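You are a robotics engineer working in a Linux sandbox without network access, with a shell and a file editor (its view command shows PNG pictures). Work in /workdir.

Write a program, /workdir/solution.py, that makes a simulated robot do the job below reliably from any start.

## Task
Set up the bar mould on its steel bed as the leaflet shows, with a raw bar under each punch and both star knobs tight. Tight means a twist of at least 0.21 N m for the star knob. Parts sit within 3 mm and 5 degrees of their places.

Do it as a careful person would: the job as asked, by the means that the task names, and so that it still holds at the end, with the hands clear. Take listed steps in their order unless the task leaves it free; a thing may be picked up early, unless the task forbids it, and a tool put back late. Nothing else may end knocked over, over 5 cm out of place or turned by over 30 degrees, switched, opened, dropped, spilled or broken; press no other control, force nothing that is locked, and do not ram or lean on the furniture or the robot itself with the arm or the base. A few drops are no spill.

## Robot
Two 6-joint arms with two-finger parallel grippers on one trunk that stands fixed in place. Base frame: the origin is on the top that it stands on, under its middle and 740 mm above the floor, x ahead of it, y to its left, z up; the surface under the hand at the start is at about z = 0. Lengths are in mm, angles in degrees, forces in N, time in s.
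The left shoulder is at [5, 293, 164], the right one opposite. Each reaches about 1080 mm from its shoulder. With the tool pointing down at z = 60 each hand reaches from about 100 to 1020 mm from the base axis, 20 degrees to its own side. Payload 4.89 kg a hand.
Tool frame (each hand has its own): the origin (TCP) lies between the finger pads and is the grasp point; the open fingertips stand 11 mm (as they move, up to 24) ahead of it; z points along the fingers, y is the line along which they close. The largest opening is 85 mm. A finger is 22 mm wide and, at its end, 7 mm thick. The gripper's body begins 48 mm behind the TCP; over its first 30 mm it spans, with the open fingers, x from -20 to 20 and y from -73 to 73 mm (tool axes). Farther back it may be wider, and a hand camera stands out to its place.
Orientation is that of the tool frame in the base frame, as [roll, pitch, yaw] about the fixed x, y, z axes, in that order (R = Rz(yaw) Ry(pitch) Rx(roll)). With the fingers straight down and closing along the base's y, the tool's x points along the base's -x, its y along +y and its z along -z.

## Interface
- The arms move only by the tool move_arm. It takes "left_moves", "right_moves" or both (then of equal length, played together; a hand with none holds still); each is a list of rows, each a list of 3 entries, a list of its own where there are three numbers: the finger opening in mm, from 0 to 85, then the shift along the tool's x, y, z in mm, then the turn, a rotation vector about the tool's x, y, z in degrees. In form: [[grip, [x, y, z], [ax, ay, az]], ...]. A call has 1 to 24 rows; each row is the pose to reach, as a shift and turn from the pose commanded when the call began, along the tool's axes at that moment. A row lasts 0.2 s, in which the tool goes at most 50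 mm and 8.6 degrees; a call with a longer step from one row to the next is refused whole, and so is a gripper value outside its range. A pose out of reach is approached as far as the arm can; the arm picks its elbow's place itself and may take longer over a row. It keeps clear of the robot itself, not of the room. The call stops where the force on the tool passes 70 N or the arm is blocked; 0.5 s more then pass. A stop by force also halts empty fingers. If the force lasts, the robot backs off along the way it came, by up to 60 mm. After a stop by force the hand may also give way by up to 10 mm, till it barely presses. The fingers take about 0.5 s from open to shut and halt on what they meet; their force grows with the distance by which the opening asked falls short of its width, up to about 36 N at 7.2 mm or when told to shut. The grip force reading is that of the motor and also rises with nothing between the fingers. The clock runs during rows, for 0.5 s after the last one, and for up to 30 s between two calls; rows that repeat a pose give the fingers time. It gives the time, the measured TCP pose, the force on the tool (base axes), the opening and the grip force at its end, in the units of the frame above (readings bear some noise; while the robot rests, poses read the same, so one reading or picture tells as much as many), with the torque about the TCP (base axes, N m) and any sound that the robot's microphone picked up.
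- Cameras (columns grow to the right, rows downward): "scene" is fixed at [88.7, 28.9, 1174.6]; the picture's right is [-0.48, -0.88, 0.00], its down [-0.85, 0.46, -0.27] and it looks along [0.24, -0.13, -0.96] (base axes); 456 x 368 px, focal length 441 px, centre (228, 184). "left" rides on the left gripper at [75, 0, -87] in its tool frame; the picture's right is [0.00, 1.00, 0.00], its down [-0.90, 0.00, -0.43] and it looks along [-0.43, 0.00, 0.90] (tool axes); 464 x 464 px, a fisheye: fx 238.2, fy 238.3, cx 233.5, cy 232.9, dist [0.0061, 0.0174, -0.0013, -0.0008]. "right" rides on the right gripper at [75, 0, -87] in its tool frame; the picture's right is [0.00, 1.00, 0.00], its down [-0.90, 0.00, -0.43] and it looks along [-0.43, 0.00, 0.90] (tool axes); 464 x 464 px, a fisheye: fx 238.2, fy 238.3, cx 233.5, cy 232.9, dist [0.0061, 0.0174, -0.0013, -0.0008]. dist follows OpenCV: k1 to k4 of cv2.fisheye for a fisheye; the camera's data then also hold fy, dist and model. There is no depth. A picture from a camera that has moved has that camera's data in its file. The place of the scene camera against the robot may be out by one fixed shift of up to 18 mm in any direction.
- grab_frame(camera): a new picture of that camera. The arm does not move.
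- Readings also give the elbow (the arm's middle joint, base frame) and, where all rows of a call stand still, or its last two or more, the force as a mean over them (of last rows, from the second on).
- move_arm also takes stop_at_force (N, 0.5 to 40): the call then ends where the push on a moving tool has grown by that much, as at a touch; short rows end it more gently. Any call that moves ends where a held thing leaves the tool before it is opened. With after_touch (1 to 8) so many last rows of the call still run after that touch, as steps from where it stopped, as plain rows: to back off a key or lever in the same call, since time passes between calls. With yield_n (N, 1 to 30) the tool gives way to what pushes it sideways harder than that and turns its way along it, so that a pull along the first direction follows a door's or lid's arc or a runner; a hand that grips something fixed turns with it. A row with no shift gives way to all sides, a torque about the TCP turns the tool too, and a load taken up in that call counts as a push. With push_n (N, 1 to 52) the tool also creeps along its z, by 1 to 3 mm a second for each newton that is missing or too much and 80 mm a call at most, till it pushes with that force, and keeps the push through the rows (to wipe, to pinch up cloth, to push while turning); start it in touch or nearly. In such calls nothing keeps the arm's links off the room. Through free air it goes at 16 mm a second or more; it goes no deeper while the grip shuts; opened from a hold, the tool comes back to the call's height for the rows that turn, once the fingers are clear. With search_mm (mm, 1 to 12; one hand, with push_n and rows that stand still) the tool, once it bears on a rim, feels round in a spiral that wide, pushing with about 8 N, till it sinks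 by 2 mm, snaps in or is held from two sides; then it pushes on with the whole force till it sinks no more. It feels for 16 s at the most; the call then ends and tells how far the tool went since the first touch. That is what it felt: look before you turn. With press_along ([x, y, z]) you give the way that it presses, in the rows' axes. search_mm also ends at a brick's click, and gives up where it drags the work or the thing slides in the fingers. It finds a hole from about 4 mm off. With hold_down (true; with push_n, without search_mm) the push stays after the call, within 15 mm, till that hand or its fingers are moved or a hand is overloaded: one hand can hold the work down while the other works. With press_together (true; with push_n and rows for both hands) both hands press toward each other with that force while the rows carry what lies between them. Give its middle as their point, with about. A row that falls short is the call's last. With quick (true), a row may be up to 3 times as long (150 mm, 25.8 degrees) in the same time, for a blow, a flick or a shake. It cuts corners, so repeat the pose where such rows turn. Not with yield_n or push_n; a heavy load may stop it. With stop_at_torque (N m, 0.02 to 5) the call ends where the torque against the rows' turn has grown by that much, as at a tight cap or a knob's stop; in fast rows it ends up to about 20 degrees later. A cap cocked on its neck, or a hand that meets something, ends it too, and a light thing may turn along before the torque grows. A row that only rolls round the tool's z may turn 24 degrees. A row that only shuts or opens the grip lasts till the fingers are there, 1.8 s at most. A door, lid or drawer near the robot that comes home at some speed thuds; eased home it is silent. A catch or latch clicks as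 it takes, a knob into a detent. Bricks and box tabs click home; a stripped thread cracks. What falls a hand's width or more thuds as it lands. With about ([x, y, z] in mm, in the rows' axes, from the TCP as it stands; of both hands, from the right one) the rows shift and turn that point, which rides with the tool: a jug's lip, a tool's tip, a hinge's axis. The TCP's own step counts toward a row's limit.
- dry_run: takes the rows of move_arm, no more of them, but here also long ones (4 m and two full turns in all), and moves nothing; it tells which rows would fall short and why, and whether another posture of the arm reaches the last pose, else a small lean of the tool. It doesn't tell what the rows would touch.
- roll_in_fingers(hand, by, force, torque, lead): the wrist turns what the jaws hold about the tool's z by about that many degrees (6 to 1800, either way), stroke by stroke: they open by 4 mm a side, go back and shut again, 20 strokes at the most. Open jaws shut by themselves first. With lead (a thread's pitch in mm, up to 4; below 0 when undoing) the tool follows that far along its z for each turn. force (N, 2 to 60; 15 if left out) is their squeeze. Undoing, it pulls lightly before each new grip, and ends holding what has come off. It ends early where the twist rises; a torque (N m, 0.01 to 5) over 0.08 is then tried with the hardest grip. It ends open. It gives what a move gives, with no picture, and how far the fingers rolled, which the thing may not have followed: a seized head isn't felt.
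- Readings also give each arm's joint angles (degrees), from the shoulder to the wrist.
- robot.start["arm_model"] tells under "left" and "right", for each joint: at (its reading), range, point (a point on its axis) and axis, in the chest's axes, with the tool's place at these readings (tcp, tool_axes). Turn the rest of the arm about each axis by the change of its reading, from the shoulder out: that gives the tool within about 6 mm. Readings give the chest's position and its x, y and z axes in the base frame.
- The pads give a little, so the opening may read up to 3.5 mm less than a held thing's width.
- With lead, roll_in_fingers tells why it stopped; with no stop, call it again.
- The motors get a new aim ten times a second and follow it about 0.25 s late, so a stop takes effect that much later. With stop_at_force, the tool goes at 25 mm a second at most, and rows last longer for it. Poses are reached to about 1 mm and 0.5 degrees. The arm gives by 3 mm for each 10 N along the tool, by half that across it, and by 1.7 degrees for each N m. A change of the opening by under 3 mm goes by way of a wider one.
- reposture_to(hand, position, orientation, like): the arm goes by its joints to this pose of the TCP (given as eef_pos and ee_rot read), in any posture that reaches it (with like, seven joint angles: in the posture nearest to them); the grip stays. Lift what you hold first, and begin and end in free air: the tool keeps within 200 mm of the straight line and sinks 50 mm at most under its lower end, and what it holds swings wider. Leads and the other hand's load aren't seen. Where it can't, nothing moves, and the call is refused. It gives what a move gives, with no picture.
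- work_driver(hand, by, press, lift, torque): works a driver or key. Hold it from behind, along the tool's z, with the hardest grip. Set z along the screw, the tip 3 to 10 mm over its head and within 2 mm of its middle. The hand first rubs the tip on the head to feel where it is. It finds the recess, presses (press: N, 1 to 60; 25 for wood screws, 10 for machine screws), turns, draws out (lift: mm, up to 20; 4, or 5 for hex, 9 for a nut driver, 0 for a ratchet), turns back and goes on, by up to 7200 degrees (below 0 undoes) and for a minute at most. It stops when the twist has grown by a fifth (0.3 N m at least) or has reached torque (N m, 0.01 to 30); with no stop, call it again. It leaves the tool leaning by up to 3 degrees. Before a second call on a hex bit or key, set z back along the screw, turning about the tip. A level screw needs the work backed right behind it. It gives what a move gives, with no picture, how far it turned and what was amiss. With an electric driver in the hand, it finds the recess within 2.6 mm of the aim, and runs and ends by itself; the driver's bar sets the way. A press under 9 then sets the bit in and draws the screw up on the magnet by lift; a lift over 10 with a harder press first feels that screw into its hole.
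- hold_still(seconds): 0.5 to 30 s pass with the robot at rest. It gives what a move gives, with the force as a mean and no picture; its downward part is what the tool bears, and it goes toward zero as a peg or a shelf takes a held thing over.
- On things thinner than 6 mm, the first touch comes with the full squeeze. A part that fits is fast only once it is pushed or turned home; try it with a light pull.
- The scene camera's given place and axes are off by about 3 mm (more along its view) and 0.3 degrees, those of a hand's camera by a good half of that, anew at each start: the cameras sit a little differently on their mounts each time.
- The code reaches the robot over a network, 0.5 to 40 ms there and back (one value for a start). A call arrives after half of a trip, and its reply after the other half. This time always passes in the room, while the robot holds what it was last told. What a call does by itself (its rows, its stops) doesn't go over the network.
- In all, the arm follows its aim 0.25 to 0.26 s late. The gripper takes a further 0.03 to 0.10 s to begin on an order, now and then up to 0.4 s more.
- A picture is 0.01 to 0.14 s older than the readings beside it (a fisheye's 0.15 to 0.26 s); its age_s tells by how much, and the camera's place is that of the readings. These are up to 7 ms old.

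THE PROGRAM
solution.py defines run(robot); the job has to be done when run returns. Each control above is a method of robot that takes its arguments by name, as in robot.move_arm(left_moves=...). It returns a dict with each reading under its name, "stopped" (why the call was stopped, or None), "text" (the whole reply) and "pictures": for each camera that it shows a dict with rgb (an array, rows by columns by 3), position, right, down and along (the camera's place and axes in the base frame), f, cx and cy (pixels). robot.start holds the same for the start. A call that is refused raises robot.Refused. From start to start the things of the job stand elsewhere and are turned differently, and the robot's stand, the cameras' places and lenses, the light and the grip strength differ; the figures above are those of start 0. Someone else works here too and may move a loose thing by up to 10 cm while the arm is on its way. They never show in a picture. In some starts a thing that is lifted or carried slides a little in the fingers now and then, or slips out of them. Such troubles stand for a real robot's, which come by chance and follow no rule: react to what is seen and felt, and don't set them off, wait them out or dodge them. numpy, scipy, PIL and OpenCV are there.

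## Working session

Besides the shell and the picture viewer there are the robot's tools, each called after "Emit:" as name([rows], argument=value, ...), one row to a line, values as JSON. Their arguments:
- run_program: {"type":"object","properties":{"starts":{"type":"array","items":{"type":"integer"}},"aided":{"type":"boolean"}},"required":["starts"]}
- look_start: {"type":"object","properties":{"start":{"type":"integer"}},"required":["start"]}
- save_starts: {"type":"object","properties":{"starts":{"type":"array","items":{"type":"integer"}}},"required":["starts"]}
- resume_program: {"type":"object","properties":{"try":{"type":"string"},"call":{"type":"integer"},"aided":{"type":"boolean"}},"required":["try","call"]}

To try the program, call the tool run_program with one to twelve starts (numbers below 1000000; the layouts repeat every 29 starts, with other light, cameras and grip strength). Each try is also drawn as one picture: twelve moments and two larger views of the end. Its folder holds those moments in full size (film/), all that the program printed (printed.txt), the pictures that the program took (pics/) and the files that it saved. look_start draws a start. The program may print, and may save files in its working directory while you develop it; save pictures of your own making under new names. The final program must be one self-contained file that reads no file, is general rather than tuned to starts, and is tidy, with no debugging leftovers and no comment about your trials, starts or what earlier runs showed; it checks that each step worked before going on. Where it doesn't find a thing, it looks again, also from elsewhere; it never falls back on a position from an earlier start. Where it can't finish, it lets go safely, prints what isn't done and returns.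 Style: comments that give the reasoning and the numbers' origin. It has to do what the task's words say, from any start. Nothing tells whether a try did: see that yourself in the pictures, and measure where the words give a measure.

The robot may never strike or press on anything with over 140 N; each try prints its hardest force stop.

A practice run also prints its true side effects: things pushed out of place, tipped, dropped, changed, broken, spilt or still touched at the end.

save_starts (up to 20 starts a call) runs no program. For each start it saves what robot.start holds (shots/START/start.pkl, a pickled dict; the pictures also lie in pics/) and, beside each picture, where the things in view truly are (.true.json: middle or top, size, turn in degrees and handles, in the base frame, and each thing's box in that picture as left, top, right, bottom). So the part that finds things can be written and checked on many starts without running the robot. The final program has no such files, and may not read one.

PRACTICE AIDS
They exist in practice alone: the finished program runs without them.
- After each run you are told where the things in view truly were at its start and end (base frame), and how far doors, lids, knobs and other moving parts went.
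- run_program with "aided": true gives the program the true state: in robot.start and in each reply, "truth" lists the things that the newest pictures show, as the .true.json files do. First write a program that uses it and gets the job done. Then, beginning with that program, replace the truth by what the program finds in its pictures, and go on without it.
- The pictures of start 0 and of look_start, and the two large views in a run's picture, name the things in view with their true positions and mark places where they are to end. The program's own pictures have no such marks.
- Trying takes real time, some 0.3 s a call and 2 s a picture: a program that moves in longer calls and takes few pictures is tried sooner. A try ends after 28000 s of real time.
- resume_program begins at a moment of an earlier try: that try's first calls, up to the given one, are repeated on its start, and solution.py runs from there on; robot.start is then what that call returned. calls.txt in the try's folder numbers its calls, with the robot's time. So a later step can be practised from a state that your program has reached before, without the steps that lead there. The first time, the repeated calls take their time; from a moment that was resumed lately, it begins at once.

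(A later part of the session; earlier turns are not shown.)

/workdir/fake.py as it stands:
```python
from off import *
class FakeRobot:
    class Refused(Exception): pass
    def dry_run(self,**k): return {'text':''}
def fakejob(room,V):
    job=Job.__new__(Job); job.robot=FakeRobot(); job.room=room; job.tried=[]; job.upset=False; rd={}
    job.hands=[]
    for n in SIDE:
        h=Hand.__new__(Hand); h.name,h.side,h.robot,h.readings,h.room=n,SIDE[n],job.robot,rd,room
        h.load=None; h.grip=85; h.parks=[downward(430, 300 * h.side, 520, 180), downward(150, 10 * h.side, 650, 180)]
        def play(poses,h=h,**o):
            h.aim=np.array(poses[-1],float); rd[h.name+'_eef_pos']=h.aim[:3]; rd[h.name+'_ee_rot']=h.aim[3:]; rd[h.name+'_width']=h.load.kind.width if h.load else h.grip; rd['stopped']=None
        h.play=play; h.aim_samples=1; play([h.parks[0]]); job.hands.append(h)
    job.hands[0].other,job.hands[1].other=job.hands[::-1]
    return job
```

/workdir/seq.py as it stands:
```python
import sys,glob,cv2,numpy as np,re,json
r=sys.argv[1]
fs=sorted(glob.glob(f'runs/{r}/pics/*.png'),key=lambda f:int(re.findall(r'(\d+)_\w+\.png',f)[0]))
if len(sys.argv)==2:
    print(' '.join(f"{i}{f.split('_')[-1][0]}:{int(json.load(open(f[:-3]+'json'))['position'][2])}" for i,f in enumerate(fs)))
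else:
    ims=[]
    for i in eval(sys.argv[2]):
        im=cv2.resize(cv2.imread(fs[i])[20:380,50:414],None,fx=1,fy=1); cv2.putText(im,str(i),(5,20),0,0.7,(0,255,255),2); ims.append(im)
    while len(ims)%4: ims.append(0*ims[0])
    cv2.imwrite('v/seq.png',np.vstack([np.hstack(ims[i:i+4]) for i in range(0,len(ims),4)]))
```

Emit:
run_program(starts=[98,99,100,101,102,103,104,105,106,107,108,109])

```text
start 98: the program ran to its end; ended at 1118 s after 830 calls; force stops 0; side effects: none; picture: runs/053_start98/film.png
truly, at the start (base frame, mm): steel mould bed middle [368.0, -92.0, 41.0], turned -90.0 degrees; slotted end block middle [91.0, 119.0, 15.0], turned 8.0 degrees; slotted end block middle [210.0, 286.0, 15.0], turned 170.0 degrees; brass divider middle [279.0, 244.0, 23.0], turned -94.0 degrees; brass divider middle [317.0, 242.0, 23.0], turned -94.0 degrees; brass divider middle [355.0, 240.0, 23.0], turned -94.0 degrees; thick side wall middle [393.0, 237.0, 23.0], turned -94.0 degrees; thick side wall middle [431.0, 235.0, 23.0], turned -94.0 degrees; raw paste bar middle [94.0, -229.0, 6.0], turned -22.0 degrees; wooden punch middle [435.0, -310.0, 16.0], turned -90.0 degrees; raw paste bar middle [202.0, -305.0, 6.0], turned -90.0 degrees; wooden punch middle [375.0, -340.0, 16.0], turned -101.0 degrees; raw paste bar middle [250.0, -332.0, 6.0], turned 89.0 degrees; wooden punch middle [585.0, -385.0, 16.0], turned 100.0 degrees; raw paste bar middle [312.0, -314.0, 6.0], turned -80.0 degrees; wooden punch middle [515.0, -348.0, 16.0], turned -79.0 degrees
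truly, at the end (base frame, mm): steel mould bed middle [367.0, -92.0, 41.0], turned -90.0 degrees; slotted end block middle [367.0, 4.0, 29.0], turned 90.0 degrees; slotted end block middle [368.0, -187.0, 29.0], turned -90.0 degrees; brass divider middle [345.0, -92.0, 29.0], turned -90.0 degrees; brass divider middle [390.0, -92.0, 29.0], turned -90.0 degrees; brass divider middle [367.0, -91.0, 29.0], turned -90.0 degrees; thick side wall middle [415.0, -91.0, 29.0], turned -90.0 degrees; thick side wall middle [320.0, -92.0, 29.0], turned -90.0 degrees; wooden punch middle [379.0, -92.0, 42.0], turned -90.0 degrees; wooden punch middle [333.0, -91.0, 42.0], turned -90.0 degrees; wooden punch middle [356.0, -92.0, 42.0], turned 90.0 degrees; wooden punch middle [402.0, -91.0, 42.0], turned -90.0 degrees; red clamp bar middle [367.0, -92.0, 64.0], turned -90.0 degrees; star knob middle [442.0, -91.0, 82.0], turned -137.0 degrees; star knob middle [292.0, -92.0, 82.0], turned 104.0 degrees
The mould is set up; its knobs withstand 0.41 and 0.46 N m.

start 99: the program ran to its end; ended at 1098 s after 818 calls; force stops 0; side effects: none; picture: runs/053_start99/film.png
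truly, at the start (base frame, mm): steel mould bed middle [449.0, -32.0, 41.0], turned -87.0 degrees; slotted end block middle [52.0, 122.0, 15.0], turned 137.0 degrees; slotted end block middle [173.0, 118.0, 15.0], turned -159.0 degrees; brass divider middle [329.0, 206.0, 23.0], turned -74.0 degrees; brass divider middle [366.0, 217.0, 23.0], turned -74.0 degrees; brass divider middle [402.0, 228.0, 23.0], turned -74.0 degrees; thick side wall middle [439.0, 238.0, 23.0], turned -74.0 degrees; thick side wall middle [475.0, 249.0, 23.0], turned -74.0 degrees; raw paste bar middle [200.0, -342.0, 6.0], turned -84.0 degrees; wooden punch middle [397.0, -276.0, 16.0], turned -95.0 degrees; raw paste bar middle [265.0, -273.0, 6.0], turned -92.0 degrees; wooden punch middle [448.0, -294.0, 16.0], turned -90.0 degrees; raw paste bar middle [234.0, -95.0, 6.0], turned 86.0 degrees; wooden punch middle [492.0, -273.0, 16.0], turned -89.0 degrees; raw paste bar middle [316.0, -235.0, 6.0], turned -84.0 degrees; wooden punch middle [539.0, -305.0, 16.0], turned -90.0 degrees
truly, at the end (base frame, mm): steel mould bed middle [449.0, -32.0, 41.0], turned -87.0 degrees; slotted end block middle [455.0, -127.0, 29.0], turned -86.0 degrees; slotted end block middle [443.0, 63.0, 29.0], turned 93.0 degrees; brass divider middle [427.0, -34.0, 29.0], turned -87.0 degrees; brass divider middle [449.0, -32.0, 29.0], turned -87.0 degrees; brass divider middle [472.0, -31.0, 29.0], turned -87.0 degrees; thick side wall middle [402.0, -35.0, 29.0], turned -86.0 degrees; thick side wall middle [496.0, -29.0, 29.0], turned -87.0 degrees; wooden punch middle [483.0, -30.0, 42.0], turned -87.0 degrees; wooden punch middle [438.0, -33.0, 42.0], turned -87.0 degrees; wooden punch middle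 [461.0, -31.0, 42.0], turned -87.0 degrees; wooden punch middle [416.0, -35.0, 42.0], turned -87.0 degrees; red clamp bar middle [450.0, -33.0, 65.0], turned 93.0 degrees; star knob middle [524.0, -28.0, 83.0], turned -92.0 degrees; star knob middle [374.0, -37.0, 82.0], turned -112.0 degrees
The mould is set up; its knobs withstand 0.40 and 0.42 N m.

start 100: the program ran to its end; ended at 1079 s after 822 calls; force stops 0; side effects: none; picture: runs/053_start100/film.png
truly, at the start (base frame, mm): steel mould bed middle [415.0, 45.0, 41.0], turned -90.0 degrees; slotted end block middle [167.0, 355.0, 15.0], turned -3.0 degrees; slotted end block middle [291.0, 387.0, 15.0], turned 172.0 degrees; brass divider middle [374.0, 322.0, 23.0], turned -111.0 degrees; brass divider middle [409.0, 308.0, 23.0], turned -111.0 degrees; brass divider middle [445.0, 295.0, 23.0], turned -111.0 degrees; thick side wall middle [480.0, 281.0, 23.0], turned -111.0 degrees; thick side wall middle [241.0, 244.0, 15.0], turned 87.0 degrees; raw paste bar middle [213.0, -200.0, 6.0], turned -94.0 degrees; wooden punch middle [386.0, -221.0, 16.0], turned -84.0 degrees; raw paste bar middle [252.0, -205.0, 6.0], turned -90.0 degrees; wooden punch middle [468.0, -223.0, 16.0], turned -98.0 degrees; raw paste bar middle [317.0, -273.0, 6.0], turned 103.0 degrees; wooden punch middle [619.0, -246.0, 16.0], turned -171.0 degrees; raw paste bar middle [126.0, -46.0, 6.0], turned 98.0 degrees; wooden punch middle [538.0, -34.0, 16.0], turned 91.0 degrees
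truly, at the end (base frame, mm): steel mould bed middle [415.0, 45.0, 41.0], turned -90.0 degrees; slotted end block middle [415.0, -50.0, 29.0], turned -90.0 degrees; slotted end block middle [415.0, 140.0, 29.0], turned 90.0 degrees; brass divider middle [393.0, 45.0, 29.0], turned -90.0 degrees; brass divider middle [415.0, 45.0, 29.0], turned -90.0 degrees; brass divider middle [438.0, 45.0, 29.0], turned -90.0 degrees; thick side wall middle [368.0, 45.0, 29.0], turned -90.0 degrees; thick side wall middle [463.0, 45.0, 29.0], turned 90.0 degrees; wooden punch middle [426.0, 46.0, 42.0], turned -90.0 degrees; wooden punch middle [404.0, 46.0, 42.0], turned -90.0 degrees; wooden punch middle [381.0, 46.0, 42.0], turned -90.0 degrees; wooden punch middle [449.0, 46.0, 42.0], turned 90.0 degrees; red clamp bar middle [415.0, 46.0, 65.0], turned 90.0 degrees; star knob middle [340.0, 45.0, 83.0], turned 148.0 degrees; star knob middle [490.0, 45.0, 82.0], turned -167.0 degrees
The mould is set up; its knobs withstand 0.29 and 0.62 N m.

start 101: the program ran to its end; ended at 1101 s after 829 calls; force stops 0; side effects: none; picture: runs/053_start101/film.png
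truly, at the start (base frame, mm): steel mould bed middle [435.0, -44.0, 41.0], turned -104.0 degrees; slotted end block middle [218.0, 220.0, 15.0], turned 84.0 degrees; slotted end block middle [181.0, 104.0, 15.0], turned 129.0 degrees; brass divider middle [349.0, 210.0, 23.0], turned -90.0 degrees; brass divider middle [387.0, 210.0, 23.0], turned -90.0 degrees; brass divider middle [425.0, 210.0, 23.0], turned -90.0 degrees; thick side wall middle [463.0, 210.0, 23.0], turned -90.0 degrees; thick side wall middle [585.0, 303.0, 15.0], turned -91.0 degrees; raw paste bar middle [210.0, -270.0, 6.0], turned -90.0 degrees; wooden punch middle [416.0, -343.0, 16.0], turned -83.0 degrees; raw paste bar middle [264.0, -278.0, 6.0], turned -97.0 degrees; wooden punch middle [602.0, -379.0, 16.0], turned -7.0 degrees; raw paste bar middle [94.0, -256.0, 6.0], turned -59.0 degrees; wooden punch middle [477.0, -318.0, 16.0], turned -92.0 degrees; raw paste bar middle [356.0, -352.0, 6.0], turned -98.0 degrees; wooden punch middle [308.0, -310.0, 16.0], turned 89.0 degrees
truly, at the end (base frame, mm): steel mould bed middle [435.0, -44.0, 41.0], turned -104.0 degrees; slotted end block middle [412.0, -137.0, 29.0], turned -104.0 degrees; slotted end block middle [457.0, 48.0, 29.0], turned 76.0 degrees; brass divider middle [457.0, -50.0, 29.0], turned -104.0 degrees; brass divider middle [434.0, -45.0, 29.0], turned -104.0 degrees; brass divider middle [413.0, -38.0, 29.0], turned -104.0 degrees; thick side wall middle [389.0, -32.0, 29.0], turned -104.0 degrees; thick side wall middle [481.0, -55.0, 29.0], turned -104.0 degrees; wooden punch middle [424.0, -41.0, 42.0], turned -104.0 degrees; wooden punch middle [401.0, -36.0, 42.0], turned 76.0 degrees; wooden punch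 middle [468.0, -53.0, 42.0], turned -104.0 degrees; wooden punch middle [445.0, -47.0, 42.0], turned 76.0 degrees; red clamp bar middle [435.0, -44.0, 65.0], turned -104.0 degrees; star knob middle [362.0, -26.0, 83.0], turned -69.0 degrees; star knob middle [507.0, -62.0, 82.0], turned -153.0 degrees
Setback: the fingers missed the punch
The mould is set up; its knobs withstand 0.30 and 0.42 N m.

start 102: the program ran to its end; ended at 1120 s after 844 calls; force stops 0; side effects: none; picture: runs/053_start102/film.png
truly, at the start (base frame, mm): steel mould bed middle [445.0, -30.0, 41.0], turned -89.0 degrees; slotted end block middle [222.0, 240.0, 15.0], turned 71.0 degrees; slotted end block middle [287.0, 87.0, 15.0], turned 142.0 degrees; brass divider middle [370.0, 256.0, 23.0], turned -92.0 degrees; brass divider middle [408.0, 254.0, 23.0], turned -92.0 degrees; brass divider middle [446.0, 253.0, 23.0], turned -92.0 degrees; thick side wall middle [484.0, 252.0, 23.0], turned -92.0 degrees; thick side wall middle [522.0, 251.0, 23.0], turned -92.0 degrees; raw paste bar middle [106.0, -281.0, 6.0], turned -53.0 degrees; wooden punch middle [399.0, -276.0, 16.0], turned -94.0 degrees; raw paste bar middle [210.0, -350.0, 6.0], turned -109.0 degrees; wooden punch middle [481.0, -298.0, 16.0], turned -99.0 degrees; raw paste bar middle [276.0, -272.0, 6.0], turned -85.0 degrees; wooden punch middle [628.0, -411.0, 16.0], turned 93.0 degrees; raw paste bar middle [355.0, -285.0, 6.0], turned -91.0 degrees; wooden punch middle [537.0, -321.0, 16.0], turned -86.0 degrees
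truly, at the end (base frame, mm): steel mould bed middle [445.0, -31.0, 41.0], turned -89.0 degrees; slotted end block middle [447.0, -126.0, 29.0], turned -89.0 degrees; slotted end block middle [443.0, 65.0, 29.0], turned 91.0 degrees; brass divider middle [446.0, -31.0, 29.0], turned -89.0 degrees; brass divider middle [423.0, -32.0, 29.0], turned -89.0 degrees; thick side wall middle [398.0, -31.0, 29.0], turned -89.0 degrees; thick side wall middle [493.0, -29.0, 29.0], turned -89.0 degrees; wooden punch middle [480.0, -29.0, 42.0], turned -89.0 degrees; wooden punch middle [411.0, -31.0, 42.0], turned -89.0 degrees; wooden punch middle [457.0, -30.0, 42.0], turned 91.0 degrees; wooden punch middle [434.0, -31.0, 42.0], turned -89.0 degrees; red clamp bar middle [445.0, -30.0, 64.0], turned -89.0 degrees; star knob middle [520.0, -29.0, 82.0], turned -37.0 degrees; star knob middle [370.0, -32.0, 83.0], turned 114.0 degrees
Setback: the star knob needs another grip
The mould is set up; its knobs withstand 0.47 and 0.59 N m.

start 103: the program ran to its end; ended at 1109 s after 835 calls; force stops 0; side effects: none; picture: runs/053_start103/film.png
truly, at the start (base frame, mm): steel mould bed middle [426.0, 70.0, 41.0], turned -93.0 degrees; slotted end block middle [272.0, 204.0, 15.0], turned -162.0 degrees; slotted end block middle [271.0, 419.0, 15.0], turned -179.0 degrees; brass divider middle [339.0, 301.0, 23.0], turned -91.0 degrees; brass divider middle [377.0, 300.0, 23.0], turned -91.0 degrees; brass divider middle [415.0, 299.0, 23.0], turned -91.0 degrees; thick side wall middle [453.0, 298.0, 23.0], turned -91.0 degrees; thick side wall middle [491.0, 297.0, 23.0], turned -91.0 degrees; raw paste bar middle [136.0, -261.0,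 6.0], turned -33.0 degrees; wooden punch middle [398.0, -193.0, 16.0], turned -96.0 degrees; raw paste bar middle [114.0, -96.0, 6.0], turned 94.0 degrees; wooden punch middle [443.0, -205.0, 16.0], turned -90.0 degrees; raw paste bar middle [278.0, -260.0, 6.0], turned 111.0 degrees; wooden punch middle [504.0, -253.0, 16.0], turned 96.0 degrees; raw paste bar middle [352.0, -180.0, 6.0], turned -88.0 degrees; wooden punch middle [631.0, -203.0, 16.0], turned -11.0 degrees
truly, at the end (base frame, mm): steel mould bed middle [426.0, 70.0, 41.0], turned -93.0 degrees; slotted end block middle [430.0, 165.0, 29.0], turned 87.0 degrees; slotted end block middle [421.0, -26.0, 29.0], turned -93.0 degrees; brass divider middle [426.0, 71.0, 29.0], turned -93.0 degrees; brass divider middle [449.0, 68.0, 29.0], turned -93.0 degrees; brass divider middle [404.0, 71.0, 29.0], turned -93.0 degrees; thick side wall middle [473.0, 68.0, 29.0], turned -93.0 degrees; thick side wall middle [378.0, 73.0, 29.0], turned -93.0 degrees; wooden punch middle [415.0, 71.0, 42.0], turned -93.0 degrees; wooden punch middle [437.0, 70.0, 42.0], turned -93.0 degrees; wooden punch middle [460.0, 69.0, 42.0], turned 87.0 degrees; wooden punch middle [392.0, 72.0, 42.0], turned -92.0 degrees; red clamp bar middle [425.0, 71.0, 65.0], turned 87.0 degrees; star knob middle [501.0, 66.0, 82.0], turned 156.0 degrees; star knob middle [351.0, 73.0, 83.0], turned 66.0 degrees
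The mould is set up; its knobs withstand 0.35 and 0.45 N m.

start 104: the program ran to its end; ended at 1262 s after 947 calls; force stops 0; side effects: none; picture: runs/053_start104/film.png
truly, at the start (base frame, mm): steel mould bed middle [377.0, 6.0, 41.0], turned 107.0 degrees; slotted end block middle [159.0, 314.0, 15.0], turned -10.0 degrees; slotted end block middle [163.0, 160.0, 15.0], turned 131.0 degrees; brass divider middle [319.0, 265.0, 23.0], turned -82.0 degrees; brass divider middle [356.0, 270.0, 23.0], turned -82.0 degrees; brass divider middle [394.0, 275.0, 23.0], turned -82.0 degrees; thick side wall middle [432.0, 280.0, 23.0], turned -82.0 degrees; thick side wall middle [469.0, 286.0, 23.0], turned -82.0 degrees; raw paste bar middle [44.0, -221.0, 6.0], turned 82.0 degrees; wooden punch middle [345.0, -255.0, 16.0], turned -90.0 degrees; raw paste bar middle [147.0, -11.0, 6.0], turned -62.0 degrees; wooden punch middle [393.0, -278.0, 16.0], turned -100.0 degrees; raw paste bar middle [231.0, -215.0, 6.0], turned -91.0 degrees; wooden punch middle [455.0, -293.0, 16.0], turned -93.0 degrees; raw paste bar middle [272.0, -255.0, 6.0], turned 92.0 degrees; wooden punch middle [612.0, -329.0, 16.0], turned -32.0 degrees
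truly, at the end (base frame, mm): steel mould bed middle [377.0, 6.0, 41.0], turned 107.0 degrees; slotted end block middle [405.0, -85.0, 29.0], turned -73.0 degrees; slotted end block middle [349.0, 98.0, 29.0], turned 107.0 degrees; brass divider middle [398.0, 14.0, 29.0], turned -73.0 degrees; brass divider middle [377.0, 5.0, 29.0], turned -73.0 degrees; brass divider middle [355.0, 0.0, 29.0], turned -73.0 degrees; thick side wall middle [331.0, -7.0, 29.0], turned -73.0 degrees; thick side wall middle [422.0, 21.0, 29.0], turned -73.0 degrees; wooden punch middle [388.0, 9.0, 42.0], turned -73.0 degrees; wooden punch middle [410.0, 16.0, 42.0], turned -73.0 degrees; wooden punch middle [366.0, 2.0, 42.0], turned -73.0 degrees; wooden punch middle [345.0, -4.0, 42.0], turned -73.0 degrees; red clamp bar middle [376.0, 5.0, 65.0], turned -73.0 degrees; star knob middle [305.0, -16.0, 82.0], turned 172.0 degrees; star knob middle [449.0, 28.0, 83.0], turned 146.0 degrees
Setback: the side wall slid in the fingers
The mould is set up; its knobs withstand 0.51 and 0.40 N m.

start 105: the program ran to its end; ended at 1198 s after 932 calls; force stops 0; side effects: none; picture: runs/053_start105/film.png
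truly, at the start (base frame, mm): steel mould bed middle [425.0, -78.0, 41.0], turned -94.0 degrees; slotted end block middle [262.0, 298.0, 15.0], turned 10.0 degrees; slotted end block middle [170.0, 91.0, 15.0], turned 37.0 degrees; brass divider middle [347.0, 232.0, 23.0], turned -77.0 degrees; brass divider middle [384.0, 241.0, 23.0], turned -77.0 degrees; brass divider middle [421.0, 249.0, 23.0], turned -77.0 degrees; thick side wall middle [458.0, 257.0, 23.0], turned -77.0 degrees; thick side wall middle [495.0, 266.0, 23.0], turned -77.0 degrees; raw paste bar middle [213.0, -264.0, 6.0], turned -92.0 degrees; wooden punch middle [386.0, -320.0, 16.0], turned -93.0 degrees; raw paste bar middle [167.0, -277.0, 6.0], turned -90.0 degrees; wooden punch middle [624.0, -388.0, 16.0], turned 65.0 degrees; raw paste bar middle [271.0, -307.0, 6.0], turned -106.0 degrees; wooden punch middle [487.0, -348.0, 16.0], turned 98.0 degrees; raw paste bar middle [344.0, -301.0, 6.0], turned -88.0 degrees; wooden punch middle [543.0, -320.0, 16.0], turned -90.0 degrees
truly, at the end (base frame, mm): steel mould bed middle [425.0, -78.0, 41.0], turned -94.0 degrees; slotted end block middle [432.0, 17.0, 29.0], turned 86.0 degrees; slotted end block middle [418.0, -173.0, 29.0], turned -94.0 degrees; brass divider middle [447.0, -79.0, 29.0], turned -94.0 degrees; brass divider middle [425.0, -79.0, 29.0], turned -94.0 degrees; brass divider middle [402.0, -75.0, 29.0], turned -94.0 degrees; thick side wall middle [472.0, -80.0, 29.0], turned -94.0 degrees; thick side wall middle [377.0, -74.0, 29.0], turned -94.0 degrees; wooden punch middle [436.0, -79.0, 42.0], turned -94.0 degrees; wooden punch middle [391.0, -76.0, 42.0], turned 86.0 degrees; wooden punch middle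 [458.0, -81.0, 42.0], turned 86.0 degrees; wooden punch middle [414.0, -78.0, 42.0], turned -94.0 degrees; red clamp bar middle [424.0, -79.0, 65.0], turned -94.0 degrees; star knob middle [350.0, -72.0, 82.0], turned -38.0 degrees; star knob middle [499.0, -83.0, 82.0], turned -152.0 degrees
Setback: the punch is not where it was seen
The mould is set up; its knobs withstand 0.41 and 0.45 N m.

start 106: the program ran to its end; ended at 1025 s after 782 calls; force stops 0; side effects: none; picture: runs/053_start106/film.png
truly, at the start (base frame, mm): steel mould bed middle [445.0, -3.0, 41.0], turned -90.0 degrees; slotted end block middle [222.0, 257.0, 15.0], turned -148.0 degrees; slotted end block middle [86.0, 134.0, 15.0], turned -178.0 degrees; brass divider middle [345.0, 231.0, 23.0], turned -86.0 degrees; brass divider middle [383.0, 234.0, 23.0], turned -86.0 degrees; brass divider middle [421.0, 236.0, 23.0], turned -86.0 degrees; thick side wall middle [459.0, 239.0, 23.0], turned -86.0 degrees; thick side wall middle [497.0, 241.0, 23.0], turned -86.0 degrees; raw paste bar middle [201.0, -291.0, 6.0], turned -90.0 degrees; wooden punch middle [120.0, -174.0, 16.0], turned -74.0 degrees; raw paste bar middle [237.0, -385.0, 6.0], turned -88.0 degrees; wooden punch middle [426.0, -222.0, 16.0], turned -105.0 degrees; raw paste bar middle [308.0, -196.0, 6.0], turned -87.0 degrees; wooden punch middle [490.0, -262.0, 16.0], turned -87.0 degrees; raw paste bar middle [368.0, -218.0, 6.0], turned -92.0 degrees; wooden punch middle [533.0, -275.0, 16.0], turned -86.0 degrees
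truly, at the end (base frame, mm): steel mould bed middle [445.0, -3.0, 41.0], turned -90.0 degrees; slotted end block middle [444.0, 92.0, 29.0], turned 91.0 degrees; slotted end block middle [446.0, -99.0, 29.0], turned -90.0 degrees; brass divider middle [445.0, -3.0, 29.0], turned -90.0 degrees; brass divider middle [422.0, -4.0, 29.0], turned -89.0 degrees; thick side wall middle [492.0, -3.0, 29.0], turned -90.0 degrees; thick side wall middle [398.0, -4.0, 29.0], turned -89.0 degrees; wooden punch middle [456.0, -2.0, 42.0], turned -90.0 degrees; wooden punch middle [434.0, -3.0, 42.0], turned -89.0 degrees; wooden punch middle [411.0, -3.0, 42.0], turned -89.0 degrees; wooden punch middle [479.0, -2.0, 42.0], turned -90.0 degrees; red clamp bar middle [445.0, -2.0, 65.0], turned -90.0 degrees; star knob middle [520.0, -3.0, 82.0], turned -179.0 degrees; star knob middle [370.0, -4.0, 83.0], turned -84.0 degrees
The mould is set up; its knobs withstand 0.30 and 0.45 N m.

start 107: the program ran to its end; ended at 1107 s after 837 calls; force stops 0; side effects: none; picture: runs/053_start107/film.png
truly, at the start (base frame, mm): steel mould bed middle [408.0, -88.0, 41.0], turned -92.0 degrees; slotted end block middle [210.0, 159.0, 15.0], turned 51.0 degrees; slotted end block middle [336.0, 360.0, 15.0], turned -91.0 degrees; brass divider middle [318.0, 138.0, 23.0], turned -90.0 degrees; brass divider middle [356.0, 137.0, 23.0], turned -90.0 degrees; brass divider middle [394.0, 137.0, 23.0], turned -90.0 degrees; thick side wall middle [432.0, 137.0, 23.0], turned -90.0 degrees; thick side wall middle [470.0, 136.0, 23.0], turned -90.0 degrees; raw paste bar middle [48.0, -129.0, 6.0], turned 45.0 degrees; wooden punch middle [396.0, -319.0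, 16.0], turned -98.0 degrees; raw paste bar middle [224.0, -204.0, 6.0], turned 117.0 degrees; wooden punch middle [448.0, -338.0, 16.0], turned -89.0 degrees; raw paste bar middle [288.0, -463.0, 6.0], turned 26.0 degrees; wooden punch middle [502.0, -332.0, 16.0], turned -90.0 degrees; raw paste bar middle [342.0, -319.0, 6.0], turned -94.0 degrees; wooden punch middle [539.0, -305.0, 16.0], turned -90.0 degrees
truly, at the end (base frame, mm): steel mould bed middle [407.0, -89.0, 41.0], turned -92.0 degrees; slotted end block middle [404.0, -184.0, 29.0], turned -92.0 degrees; slotted end block middle [410.0, 7.0, 29.0], turned 88.0 degrees; brass divider middle [407.0, -88.0, 29.0], turned -92.0 degrees; brass divider middle [385.0, -88.0, 29.0], turned -92.0 degrees; brass divider middle [430.0, -89.0, 29.0], turned -92.0 degrees; thick side wall middle [455.0, -89.0, 29.0], turned -92.0 degrees; thick side wall middle [360.0, -87.0, 29.0], turned -92.0 degrees; raw paste bar middle [442.0, -90.0, 20.0], turned 88.0 degrees; wooden punch middle [396.0, -88.0, 42.0], turned -92.0 degrees; raw paste bar middle [396.0, -89.0, 20.0], turned 88.0 degrees; wooden punch middle [419.0, -89.0, 42.0], turned -92.0 degrees; raw paste bar middle [373.0, -88.0, 20.0], turned 88.0 degrees; wooden punch middle [441.0, -90.0, 42.0], turned -92.0 degrees; wooden punch middle [373.0, -88.0, 42.0], turned -91.0 degrees; red clamp bar middle [408.0, -89.0, 64.0], turned 88.0 degrees
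Setback: the brass divider slid in the fingers
The mould is set up; its knobs withstand 0.39 and 0.47 N m.

start 108: the program ran to its end; ended at 1288 s after 980 calls; force stops 0; side effects: none; picture: runs/053_start108/film.png
truly, at the start (base frame, mm): steel mould bed middle [407.0, 71.0, 41.0], turned 86.0 degrees; slotted end block middle [168.0, 122.0, 15.0], turned 146.0 degrees; slotted end block middle [272.0, 302.0, 15.0], turned 0.0 degrees; brass divider middle [351.0, 339.0, 23.0], turned -93.0 degrees; brass divider middle [389.0, 337.0, 23.0], turned -93.0 degrees; brass divider middle [427.0, 336.0, 23.0], turned -93.0 degrees; thick side wall middle [311.0, 383.0, 15.0], turned -91.0 degrees; thick side wall middle [597.0, 397.0, 15.0], turned 118.0 degrees; raw paste bar middle [188.0, -222.0, 6.0], turned -84.0 degrees; wooden punch middle [391.0, -198.0, 16.0], turned -87.0 degrees; raw paste bar middle [245.0, -255.0, 6.0], turned -84.0 degrees; wooden punch middle [453.0, -313.0, 16.0], turned -89.0 degrees; raw paste bar middle [114.0, -104.0, 6.0], turned -88.0 degrees; wooden punch middle [497.0, -179.0, 16.0], turned -92.0 degrees; raw paste bar middle [348.0, -243.0, 6.0], turned 89.0 degrees; wooden punch middle [627.0, -284.0, 16.0], turned -97.0 degrees
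truly, at the end (base frame, mm): steel mould bed middle [407.0, 71.0, 41.0], turned 86.0 degrees; slotted end block middle [413.0, 166.0, 29.0], turned 86.0 degrees; slotted end block middle [400.0, -24.0, 29.0], turned -94.0 degrees; brass divider middle [429.0, 70.0, 29.0], turned -94.0 degrees; brass divider middle [407.0, 71.0, 29.0], turned -94.0 degrees; brass divider middle [384.0, 73.0, 29.0], turned -94.0 degrees; thick side wall middle [454.0, 67.0, 29.0], turned -94.0 degrees; thick side wall middle [360.0, 75.0, 29.0], turned 86.0 degrees; raw paste bar middle [372.0, 74.0, 20.0], turned -94.0 degrees; wooden punch middle [373.0, 74.0, 42.0], turned -94.0 degrees; wooden punch middle [395.0, 72.0, 42.0], turned -94.0 degrees; raw paste bar middle [418.0, 69.0, 20.0], turned -94.0 degrees; wooden punch middle [441.0, 68.0, 42.0], turned -94.0 degrees; raw paste bar middle [441.0, 67.0, 20.0], turned 86.0 degrees; wooden punch middle [418.0, 70.0, 42.0], turned -94.0 degrees; red clamp bar middle [406.0, 71.0, 64.0], turned -94.0 degrees
Setback: the brass divider slipped out of the fingers
Setback: no side wall was found within reach
Setback: no side wall was found within reach
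The mould is set up; its knobs withstand 0.47 and 0.43 N m.

start 109: the program ran to its end; ended at 1084 s after 812 calls; force stops 0; side effects: none; picture: runs/053_start109/film.png
truly, at the start (base frame, mm): steel mould bed middle [435.0, -34.0, 41.0], turned 100.0 degrees; slotted end block middle [226.0, 74.0, 15.0], turned 3.0 degrees; slotted end block middle [232.0, 233.0, 15.0], turned 0.0 degrees; brass divider middle [312.0, 218.0, 23.0], turned -93.0 degrees; brass divider middle [350.0, 216.0, 23.0], turned -93.0 degrees; brass divider middle [388.0, 214.0, 23.0], turned -93.0 degrees; thick side wall middle [82.0, 166.0, 15.0], turned -41.0 degrees; thick side wall middle [464.0, 209.0, 23.0], turned -93.0 degrees; raw paste bar middle [78.0, -93.0, 6.0], turned 92.0 degrees; wooden punch middle [394.0, -281.0, 16.0], turned -93.0 degrees; raw paste bar middle [204.0, -291.0, 6.0], turned 80.0 degrees; wooden punch middle [445.0, -310.0, 16.0], turned -85.0 degrees; raw paste bar middle [265.0, -311.0, 6.0], turned -98.0 degrees; wooden punch middle [503.0, -268.0, 16.0], turned -92.0 degrees; raw paste bar middle [345.0, -329.0, 6.0], turned -82.0 degrees; wooden punch middle [539.0, -305.0, 16.0], turned -90.0 degrees
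truly, at the end (base frame, mm): steel mould bed middle [435.0, -34.0, 41.0], turned 100.0 degrees; slotted end block middle [419.0, 60.0, 29.0], turned 100.0 degrees; slotted end block middle [451.0, -128.0, 29.0], turned -80.0 degrees; brass divider middle [413.0, -38.0, 29.0], turned -80.0 degrees; brass divider middle [457.0, -32.0, 29.0], turned -80.0 degrees; brass divider middle [435.0, -35.0, 29.0], turned -80.0 degrees; thick side wall middle [388.0, -43.0, 29.0], turned -80.0 degrees; thick side wall middle [481.0, -26.0, 29.0], turned -80.0 degrees; wooden punch middle [424.0, -35.0, 42.0], turned -80.0 degrees; wooden punch middle [446.0, -32.0, 42.0], turned -80.0 degrees; wooden punch middle [402.0, -40.0, 42.0], turned -80.0 degrees; wooden punch middle [468.0, -28.0, 42.0], turned -80.0 degrees; red clamp bar middle [435.0, -33.0, 65.0], turned -80.0 degrees; star knob middle [361.0, -47.0, 83.0], turned 100.0 degrees; star knob middle [509.0, -21.0, 82.0], turned -55.0 degrees
Setback: the star knob needs another grip
The mould is set up; its knobs withstand 0.36 and 0.67 N m.
```

```bash
cd /workdir && cat last.py meas.py; python3 last.py 053; ls runs/053_start98; cat runs/053_start108/printed.txt; grep -il "thud" runs/053_*/calls.txt; head -c 600 runs/053_start108/calls.txt
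```

```text
import sys,glob,cv2,numpy as np,re
ims=[]
for r in sorted(glob.glob(f'runs/{sys.argv[1]}_start*'),key=lambda r:int(r.split('start')[1])):
    f=sorted(glob.glob(r+'/pics/*.png'),key=lambda f:int(re.findall(r'(\d+)_\w+\.png',f)[0]))[-1]
    im=cv2.imread(f)[60:330,80:390]; im=cv2.resize(im,None,fx=1.3,fy=1.3,interpolation=cv2.INTER_CUBIC)
    cv2.putText(im,r.split('start')[1],(5,20),0,0.7,(0,255,255),2); ims.append(im)
while len(ims)%4: ims.append(0*ims[0])
cv2.imwrite('v/last.png',np.vstack([np.hstack(ims[i:i+4]) for i in range(0,len(ims),4)]))
import numpy as np,sys
S={'b':[(95.5,0),(-95.5,0)],'d':[(0,0),(0,23),(0,-23)],'w':[(0,48),(0,-48)],'p':[(0,s*y) for s in(1,-1) for y in(11.5,34.5)],'c':[(0,0)],'k':[(0,76),(0,-76)]}
for l in sys.stdin:
    n,bed,*gs=l.split('|'); x,y,a=map(float,bed.split()); a=np.radians(a); R=np.array([[np.cos(a),-np.sin(a)],[np.sin(a),np.cos(a)]]); o=[]
    for g in gs:
        k,*v=g.split(); P=(np.array(v,float).reshape(-1,2)-[x,y])@R
        o.append(f"{k} {max(np.linalg.norm(p-S[k],axis=1).min() for p in P):.1f}")
    print(n,*o)
calls.txt
film
film.png
pics
printed.txt
solution.py
Setback: the brass divider slipped out of the fingers
Setback: no side wall was found within reach
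Setback: no side wall was found within reach
The mould is set up; its knobs withstand 0.47 and 0.43 N m.
1 0.0 s grab_frame
2 0.1 s grab_frame
3 2.4 s move_arm
4 5.7 s move_arm
5 8.2 s move_arm
6 8.3 s grab_frame
7 10.6 s move_arm
8 10.6 s grab_frame
9 12.7 s move_arm
10 12.7 s grab_frame
11 14.8 s move_arm
12 14.8 s grab_frame
13 17.2 s move_arm
14 19.7 s move_arm
15 19.7 s grab_frame
16 22.0 s move_arm
17 22.0 s grab_frame
18 24.1 s move_arm
19 24.1 s grab_frame
20 26.3 s move_arm
21 26.3 s grab_frame
22 28.6 s move_arm
23 31.4 s dry_run
24 35.7 s move_arm
25 35.8 s grab_frame
26 35.8 s dry_run
27 39.9 s move_arm
28 39.9 s grab_frame
29 40.0 s dry_run
30 44.1 s move_arm
31 44.1 s grab_frame
32 
```

View /workdir/v/last.png

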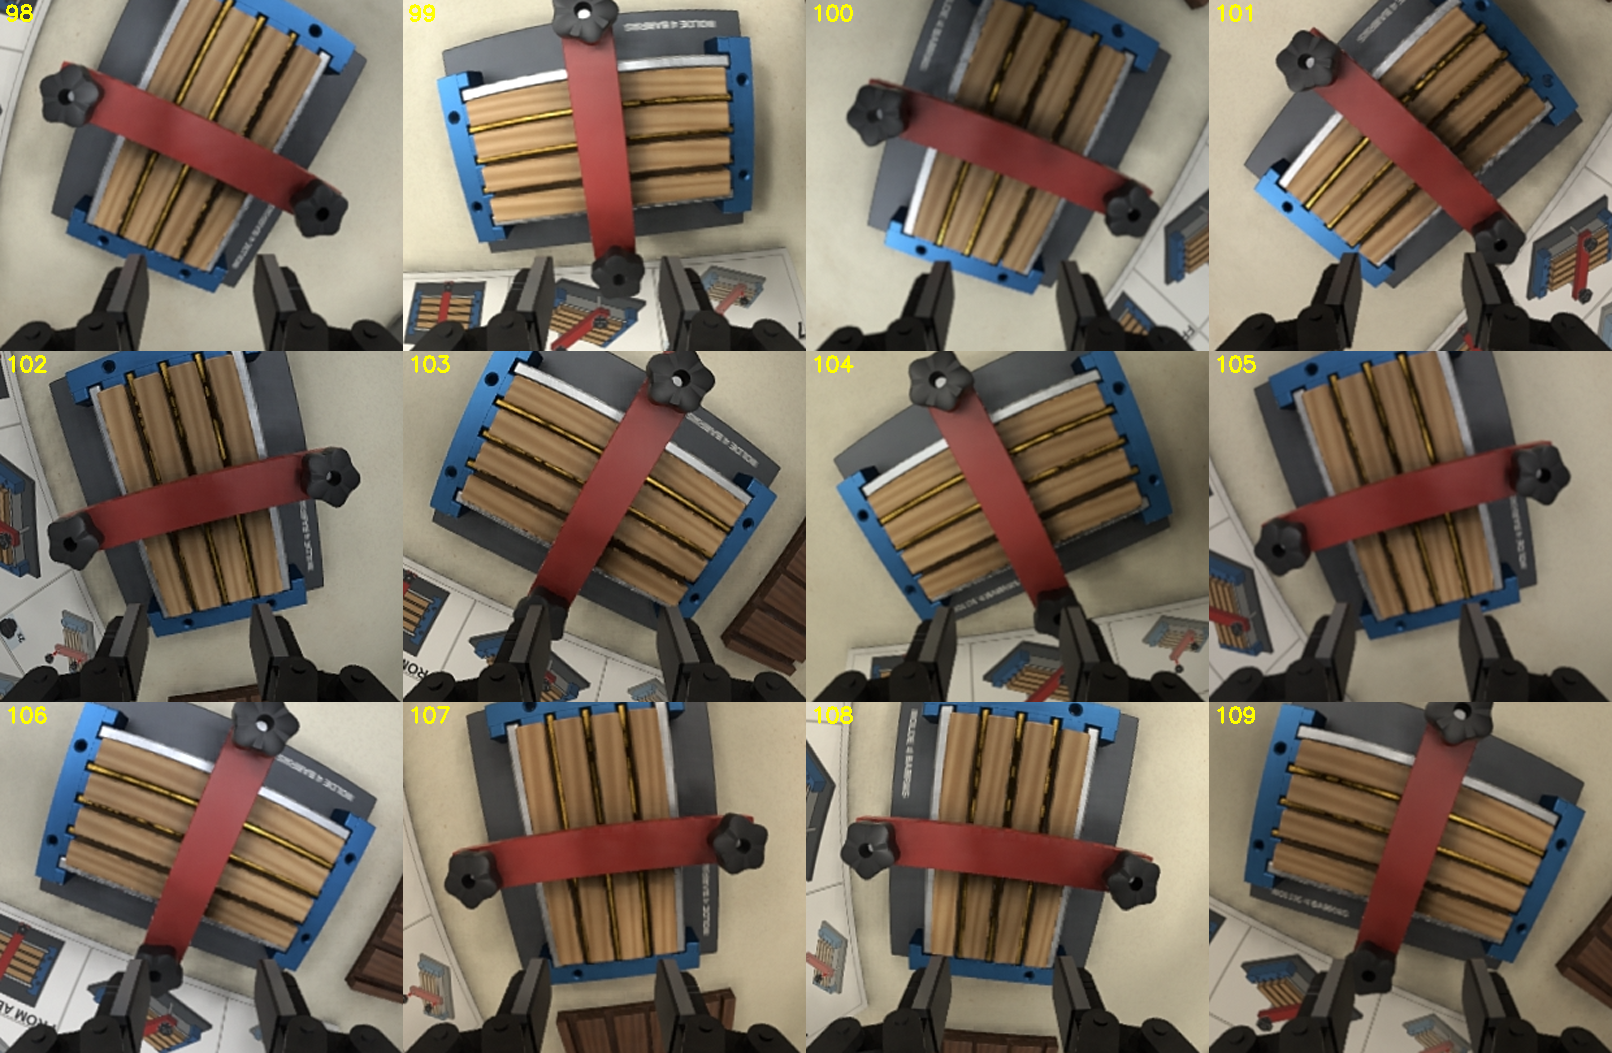

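```bash
cd /workdir && python3 meas.py <<'E'
98|367 -92 -90|b 367 4 368 -187|d 345 -92 390 -92 367 -91|w 415 -91 320 -92|p 379 -92 333 -91 356 -92 402 -91|c 367 -92|k 442 -91 292 -92
99|449 -32 -87|b 455 -127 443 63|d 427 -34 449 -32 472 -31|w 402 -35 496 -29|p 483 -30 438 -33 461 -31 416 -35|c 450 -33|k 524 -28 374 -37
100|415 45 -90|b 415 -50 415 140|d 393 45 415 45 438 45|w 368 45 463 45|p 426 46 404 46 381 46 449 46|c 415 46|k 340 45 490 45
101|435 -44 -104|b 412 -137 457 48|d 457 -50 434 -45 413 -38|w 389 -32 481 -55|p 424 -41 401 -36 468 -53 445 -47|c 435 -44|k 362 -26 507 -62
102|445 -31 -89|b 447 -126 443 65|d 446 -31 423 -32|w 398 -31 493 -29|p 480 -29 411 -31 457 -30 434 -31|c 445 -30|k 520 -29 370 -32
103|426 70 -93|b 430 165 421 -26|d 426 71 449 68 404 71|w 473 68 378 73|p 415 71 437 70 460 69 392 72|c 425 71|k 501 66 351 73
104|377 6 107|b 405 -85 349 98|d 398 14 377 5 355 0|w 331 -7 422 21|p 388 9 410 16 366 2 345 -4|c 376 5|k 305 -16 449 28
105|425 -78 -94|b 432 17 418 -173|d 447 -79 425 -79 402 -75|w 472 -80 377 -74|p 436 -79 391 -76 458 -81 414 -78|c 424 -79|k 350 -72 499 -83
106|445 -3 -90|b 444 92 446 -99|d 445 -3 422 -4|w 492 -3 398 -4|p 456 -2 434 -3 411 -3 479 -2|c 445 -2|k 520 -3 370 -4
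107|407 -89 -92|b 404 -184 410 7|d 407 -88 385 -88 430 -89|w 455 -89 360 -87|p 396 -88 419 -89 441 -90 373 -88 442 -90 396 -89 373 -88|c 408 -89
108|407 71 86|b 413 166 400 -24|d 429 70 407 71 384 73|w 454 67 360 75|p 372 74 373 74 395 72 418 69 441 68 441 67 418 70|c 406 71
109|435 -34 100|b 419 60 451 -128|d 413 -38 457 -32 435 -35|w 388 -43 481 -26|p 424 -35 446 -32 402 -40 468 -28|c 435 -33|k 361 -47 509 -21
E
cat own.py; python3 seq.py 053_start108 | cut -c1-1300
```

```text
98 b 1.1 d 1.0 w 1.0 p 1.1 c 0.0 k 1.4
99 b 1.1 d 1.3 w 1.1 p 1.9 c 1.4 k 1.4
100 b 0.5 d 1.0 w 1.0 p 1.1 c 1.0 k 1.0
101 b 1.3 d 1.4 w 0.8 p 1.2 c 0.0 k 1.8
102 b 0.6 d 1.2 w 1.3 p 1.5 c 1.0 k 1.2
103 b 1.1 d 1.0 w 1.1 p 0.9 c 1.4 k 1.3
104 b 0.7 d 1.6 w 1.3 p 1.0 c 1.4 k 0.7
105 b 0.4 d 1.4 w 1.6 p 1.5 c 1.4 k 1.8
106 b 1.1 d 1.0 w 1.4 p 1.1 c 1.0 k 1.4
107 b 0.6 d 1.0 w 1.7 p 0.8 c 1.0
108 b 0.7 d 1.1 w 1.1 p 1.6 c 1.0
109 b 0.6 d 2.1 w 1.3 p 1.0 c 1.0 k 0.9
from fake import *
def loadown(run):
    s=run.split('start')[1]; st=pickle.load(open(f'shots/{s}/start.pkl','rb')); room=Room()
    cams={h:Camera(st['pictures'][h],pose_frame(np.r_[st[h+'_eef_pos'],st[h+'_ee_rot']])) for h in SIDE}
    fs=sorted(glob.glob(f'runs/{run}/pics/*.png'),key=lambda f:int(f.split('/')[-1].split('_')[0])); V=[]
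    for n,f in enumerate(fs):
        if 'scene' in f: V.append(None); continue
        h='left' if 'left' in f else 'right'; c=json.load(open(f[:-4]+'.json'))
        F=Frame(np.array(c['position']),Rotation.from_matrix(np.column_stack([c[k] for k in('right','down','along')])).as_matrix())
        tool=F@cams[h].given_mount.inverse(); s=SIDE[h]
        sp=np.vstack([MAST,Posture(s,tool).upper,Posture(-s,pose_frame(downward(430,-300*s,520,180))).spheres])
        v=View.__new__(Lazy); v.camera,v.tool,v.opening,v.load,v.spheres,v.room=cams[h],tool,85,None,sp,room; v.file=f; v.n=n; v.h=h; V.append(v)
    first=next(n for n,v in enumerate(V) if v and dist(v.tool.origin,(570,290,310))<6)
    W=V[first:first+8]
    room.corner,room.sheet=find_corner(W),find_leaflet(W)
    room.bed=search(W,BED,BED.height,room.area,cell=3)[0].frame
    close=[v for v in V[first+8:first+16] if abs(v.tool.origin[2]-159)<3]
    room.bed=calibrate(W+close,room.bed)
    return room,V
class Lazy(View):
    @cached_property
    def rgb(self): return cv2.imread(self.file)[:,:,::-1].astype(np.float32)+4
def P(t): return (t.kind.name,t.kind.width,*t.frame.origin.round(1).tolist(),*Rotation.from_matrix(t.frame.axes).as_euler('xyz',degrees=True).round().tolist(),round(float(t.score),2))
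def where(V,a,b=None): print(' '.join(f"{v.n}{v.h[0]}{tuple(v.tool.origin.round().astype(int).tolist())}".replace(' ','') for v in V[a:b] if v))
0s:1286 1l:445 2r:364 3l:445 4r:364 5l:398 6l:397 7l:382 8l:406 9r:397 10r:395 11r:382 12r:407 13r:244 14r:244 15r:246 16r:245 17l:245 18l:246 19l:246 20l:246 21l:196 22l:121 23l:247 24l:168 25l:245 26l:196 27l:120 28l:245 29l:168 30l:247 31l:211 32l:136 33l:397 34l:397 35l:383 36l:408 37r:395 38r:396 39r:382 40r:405 41l:237 42l:238 43l:237 44l:237 45l:237 46l:237 47l:238 48l:237 49l:211 50l:135 51l:245 52l:189 53l:246 54l:210 55l:134 56l:246 57l:188 58l:247 59l:210 60l:136 61l:246 62l:190 63l:246 64l:397 65l:396 66l:381 67l:409 68r:394 69r:394 70r:382 71r:405 72l:237 73l:237 74l:237 75l:237 76l:397 77l:397 78l:384 79l:409 80r:396 81r:396 82r:382 83r:406 84l:285 85l:284 86l:288 87l:287 88l:287 89l:287 90r:287 91r:286 92r:287 93r:286 94r:287 95r:286 96l:237 97l:235 98l:237 99l:237 100l:202 101l:127 102l:246 103l:188 104l:246 105l:202 106l:128 107l:245 108l:189 109l:246 110r:190 111r:115 112r:244 113r:177 114r:244 115r:190 116r:116 117r:245 118r:178 119r:246 120r:191 121r:115 122r:246 123r:177 124r:245 125r:189 126r:115 127r:247 128r:176 129r:247 130r:207 131r:131 132r:245 133r:194 134r:247 135r:207 136r:132 137r:246 138r:194 139r:247 140r:204 141r:130 142r:244 143r:193 144r:245 145r:206 146r:131 147r:243 148r:194 149r:246 150r:169 151r:93 152r:272 153r:192 154r:247 155r:197 156r:1
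```

Emit:
save_starts(starts=[108])

```text
shots/108: start.pkl, pics/000_scene.true.json, pics/000_right.true.json, pics/000_left.true.json
```

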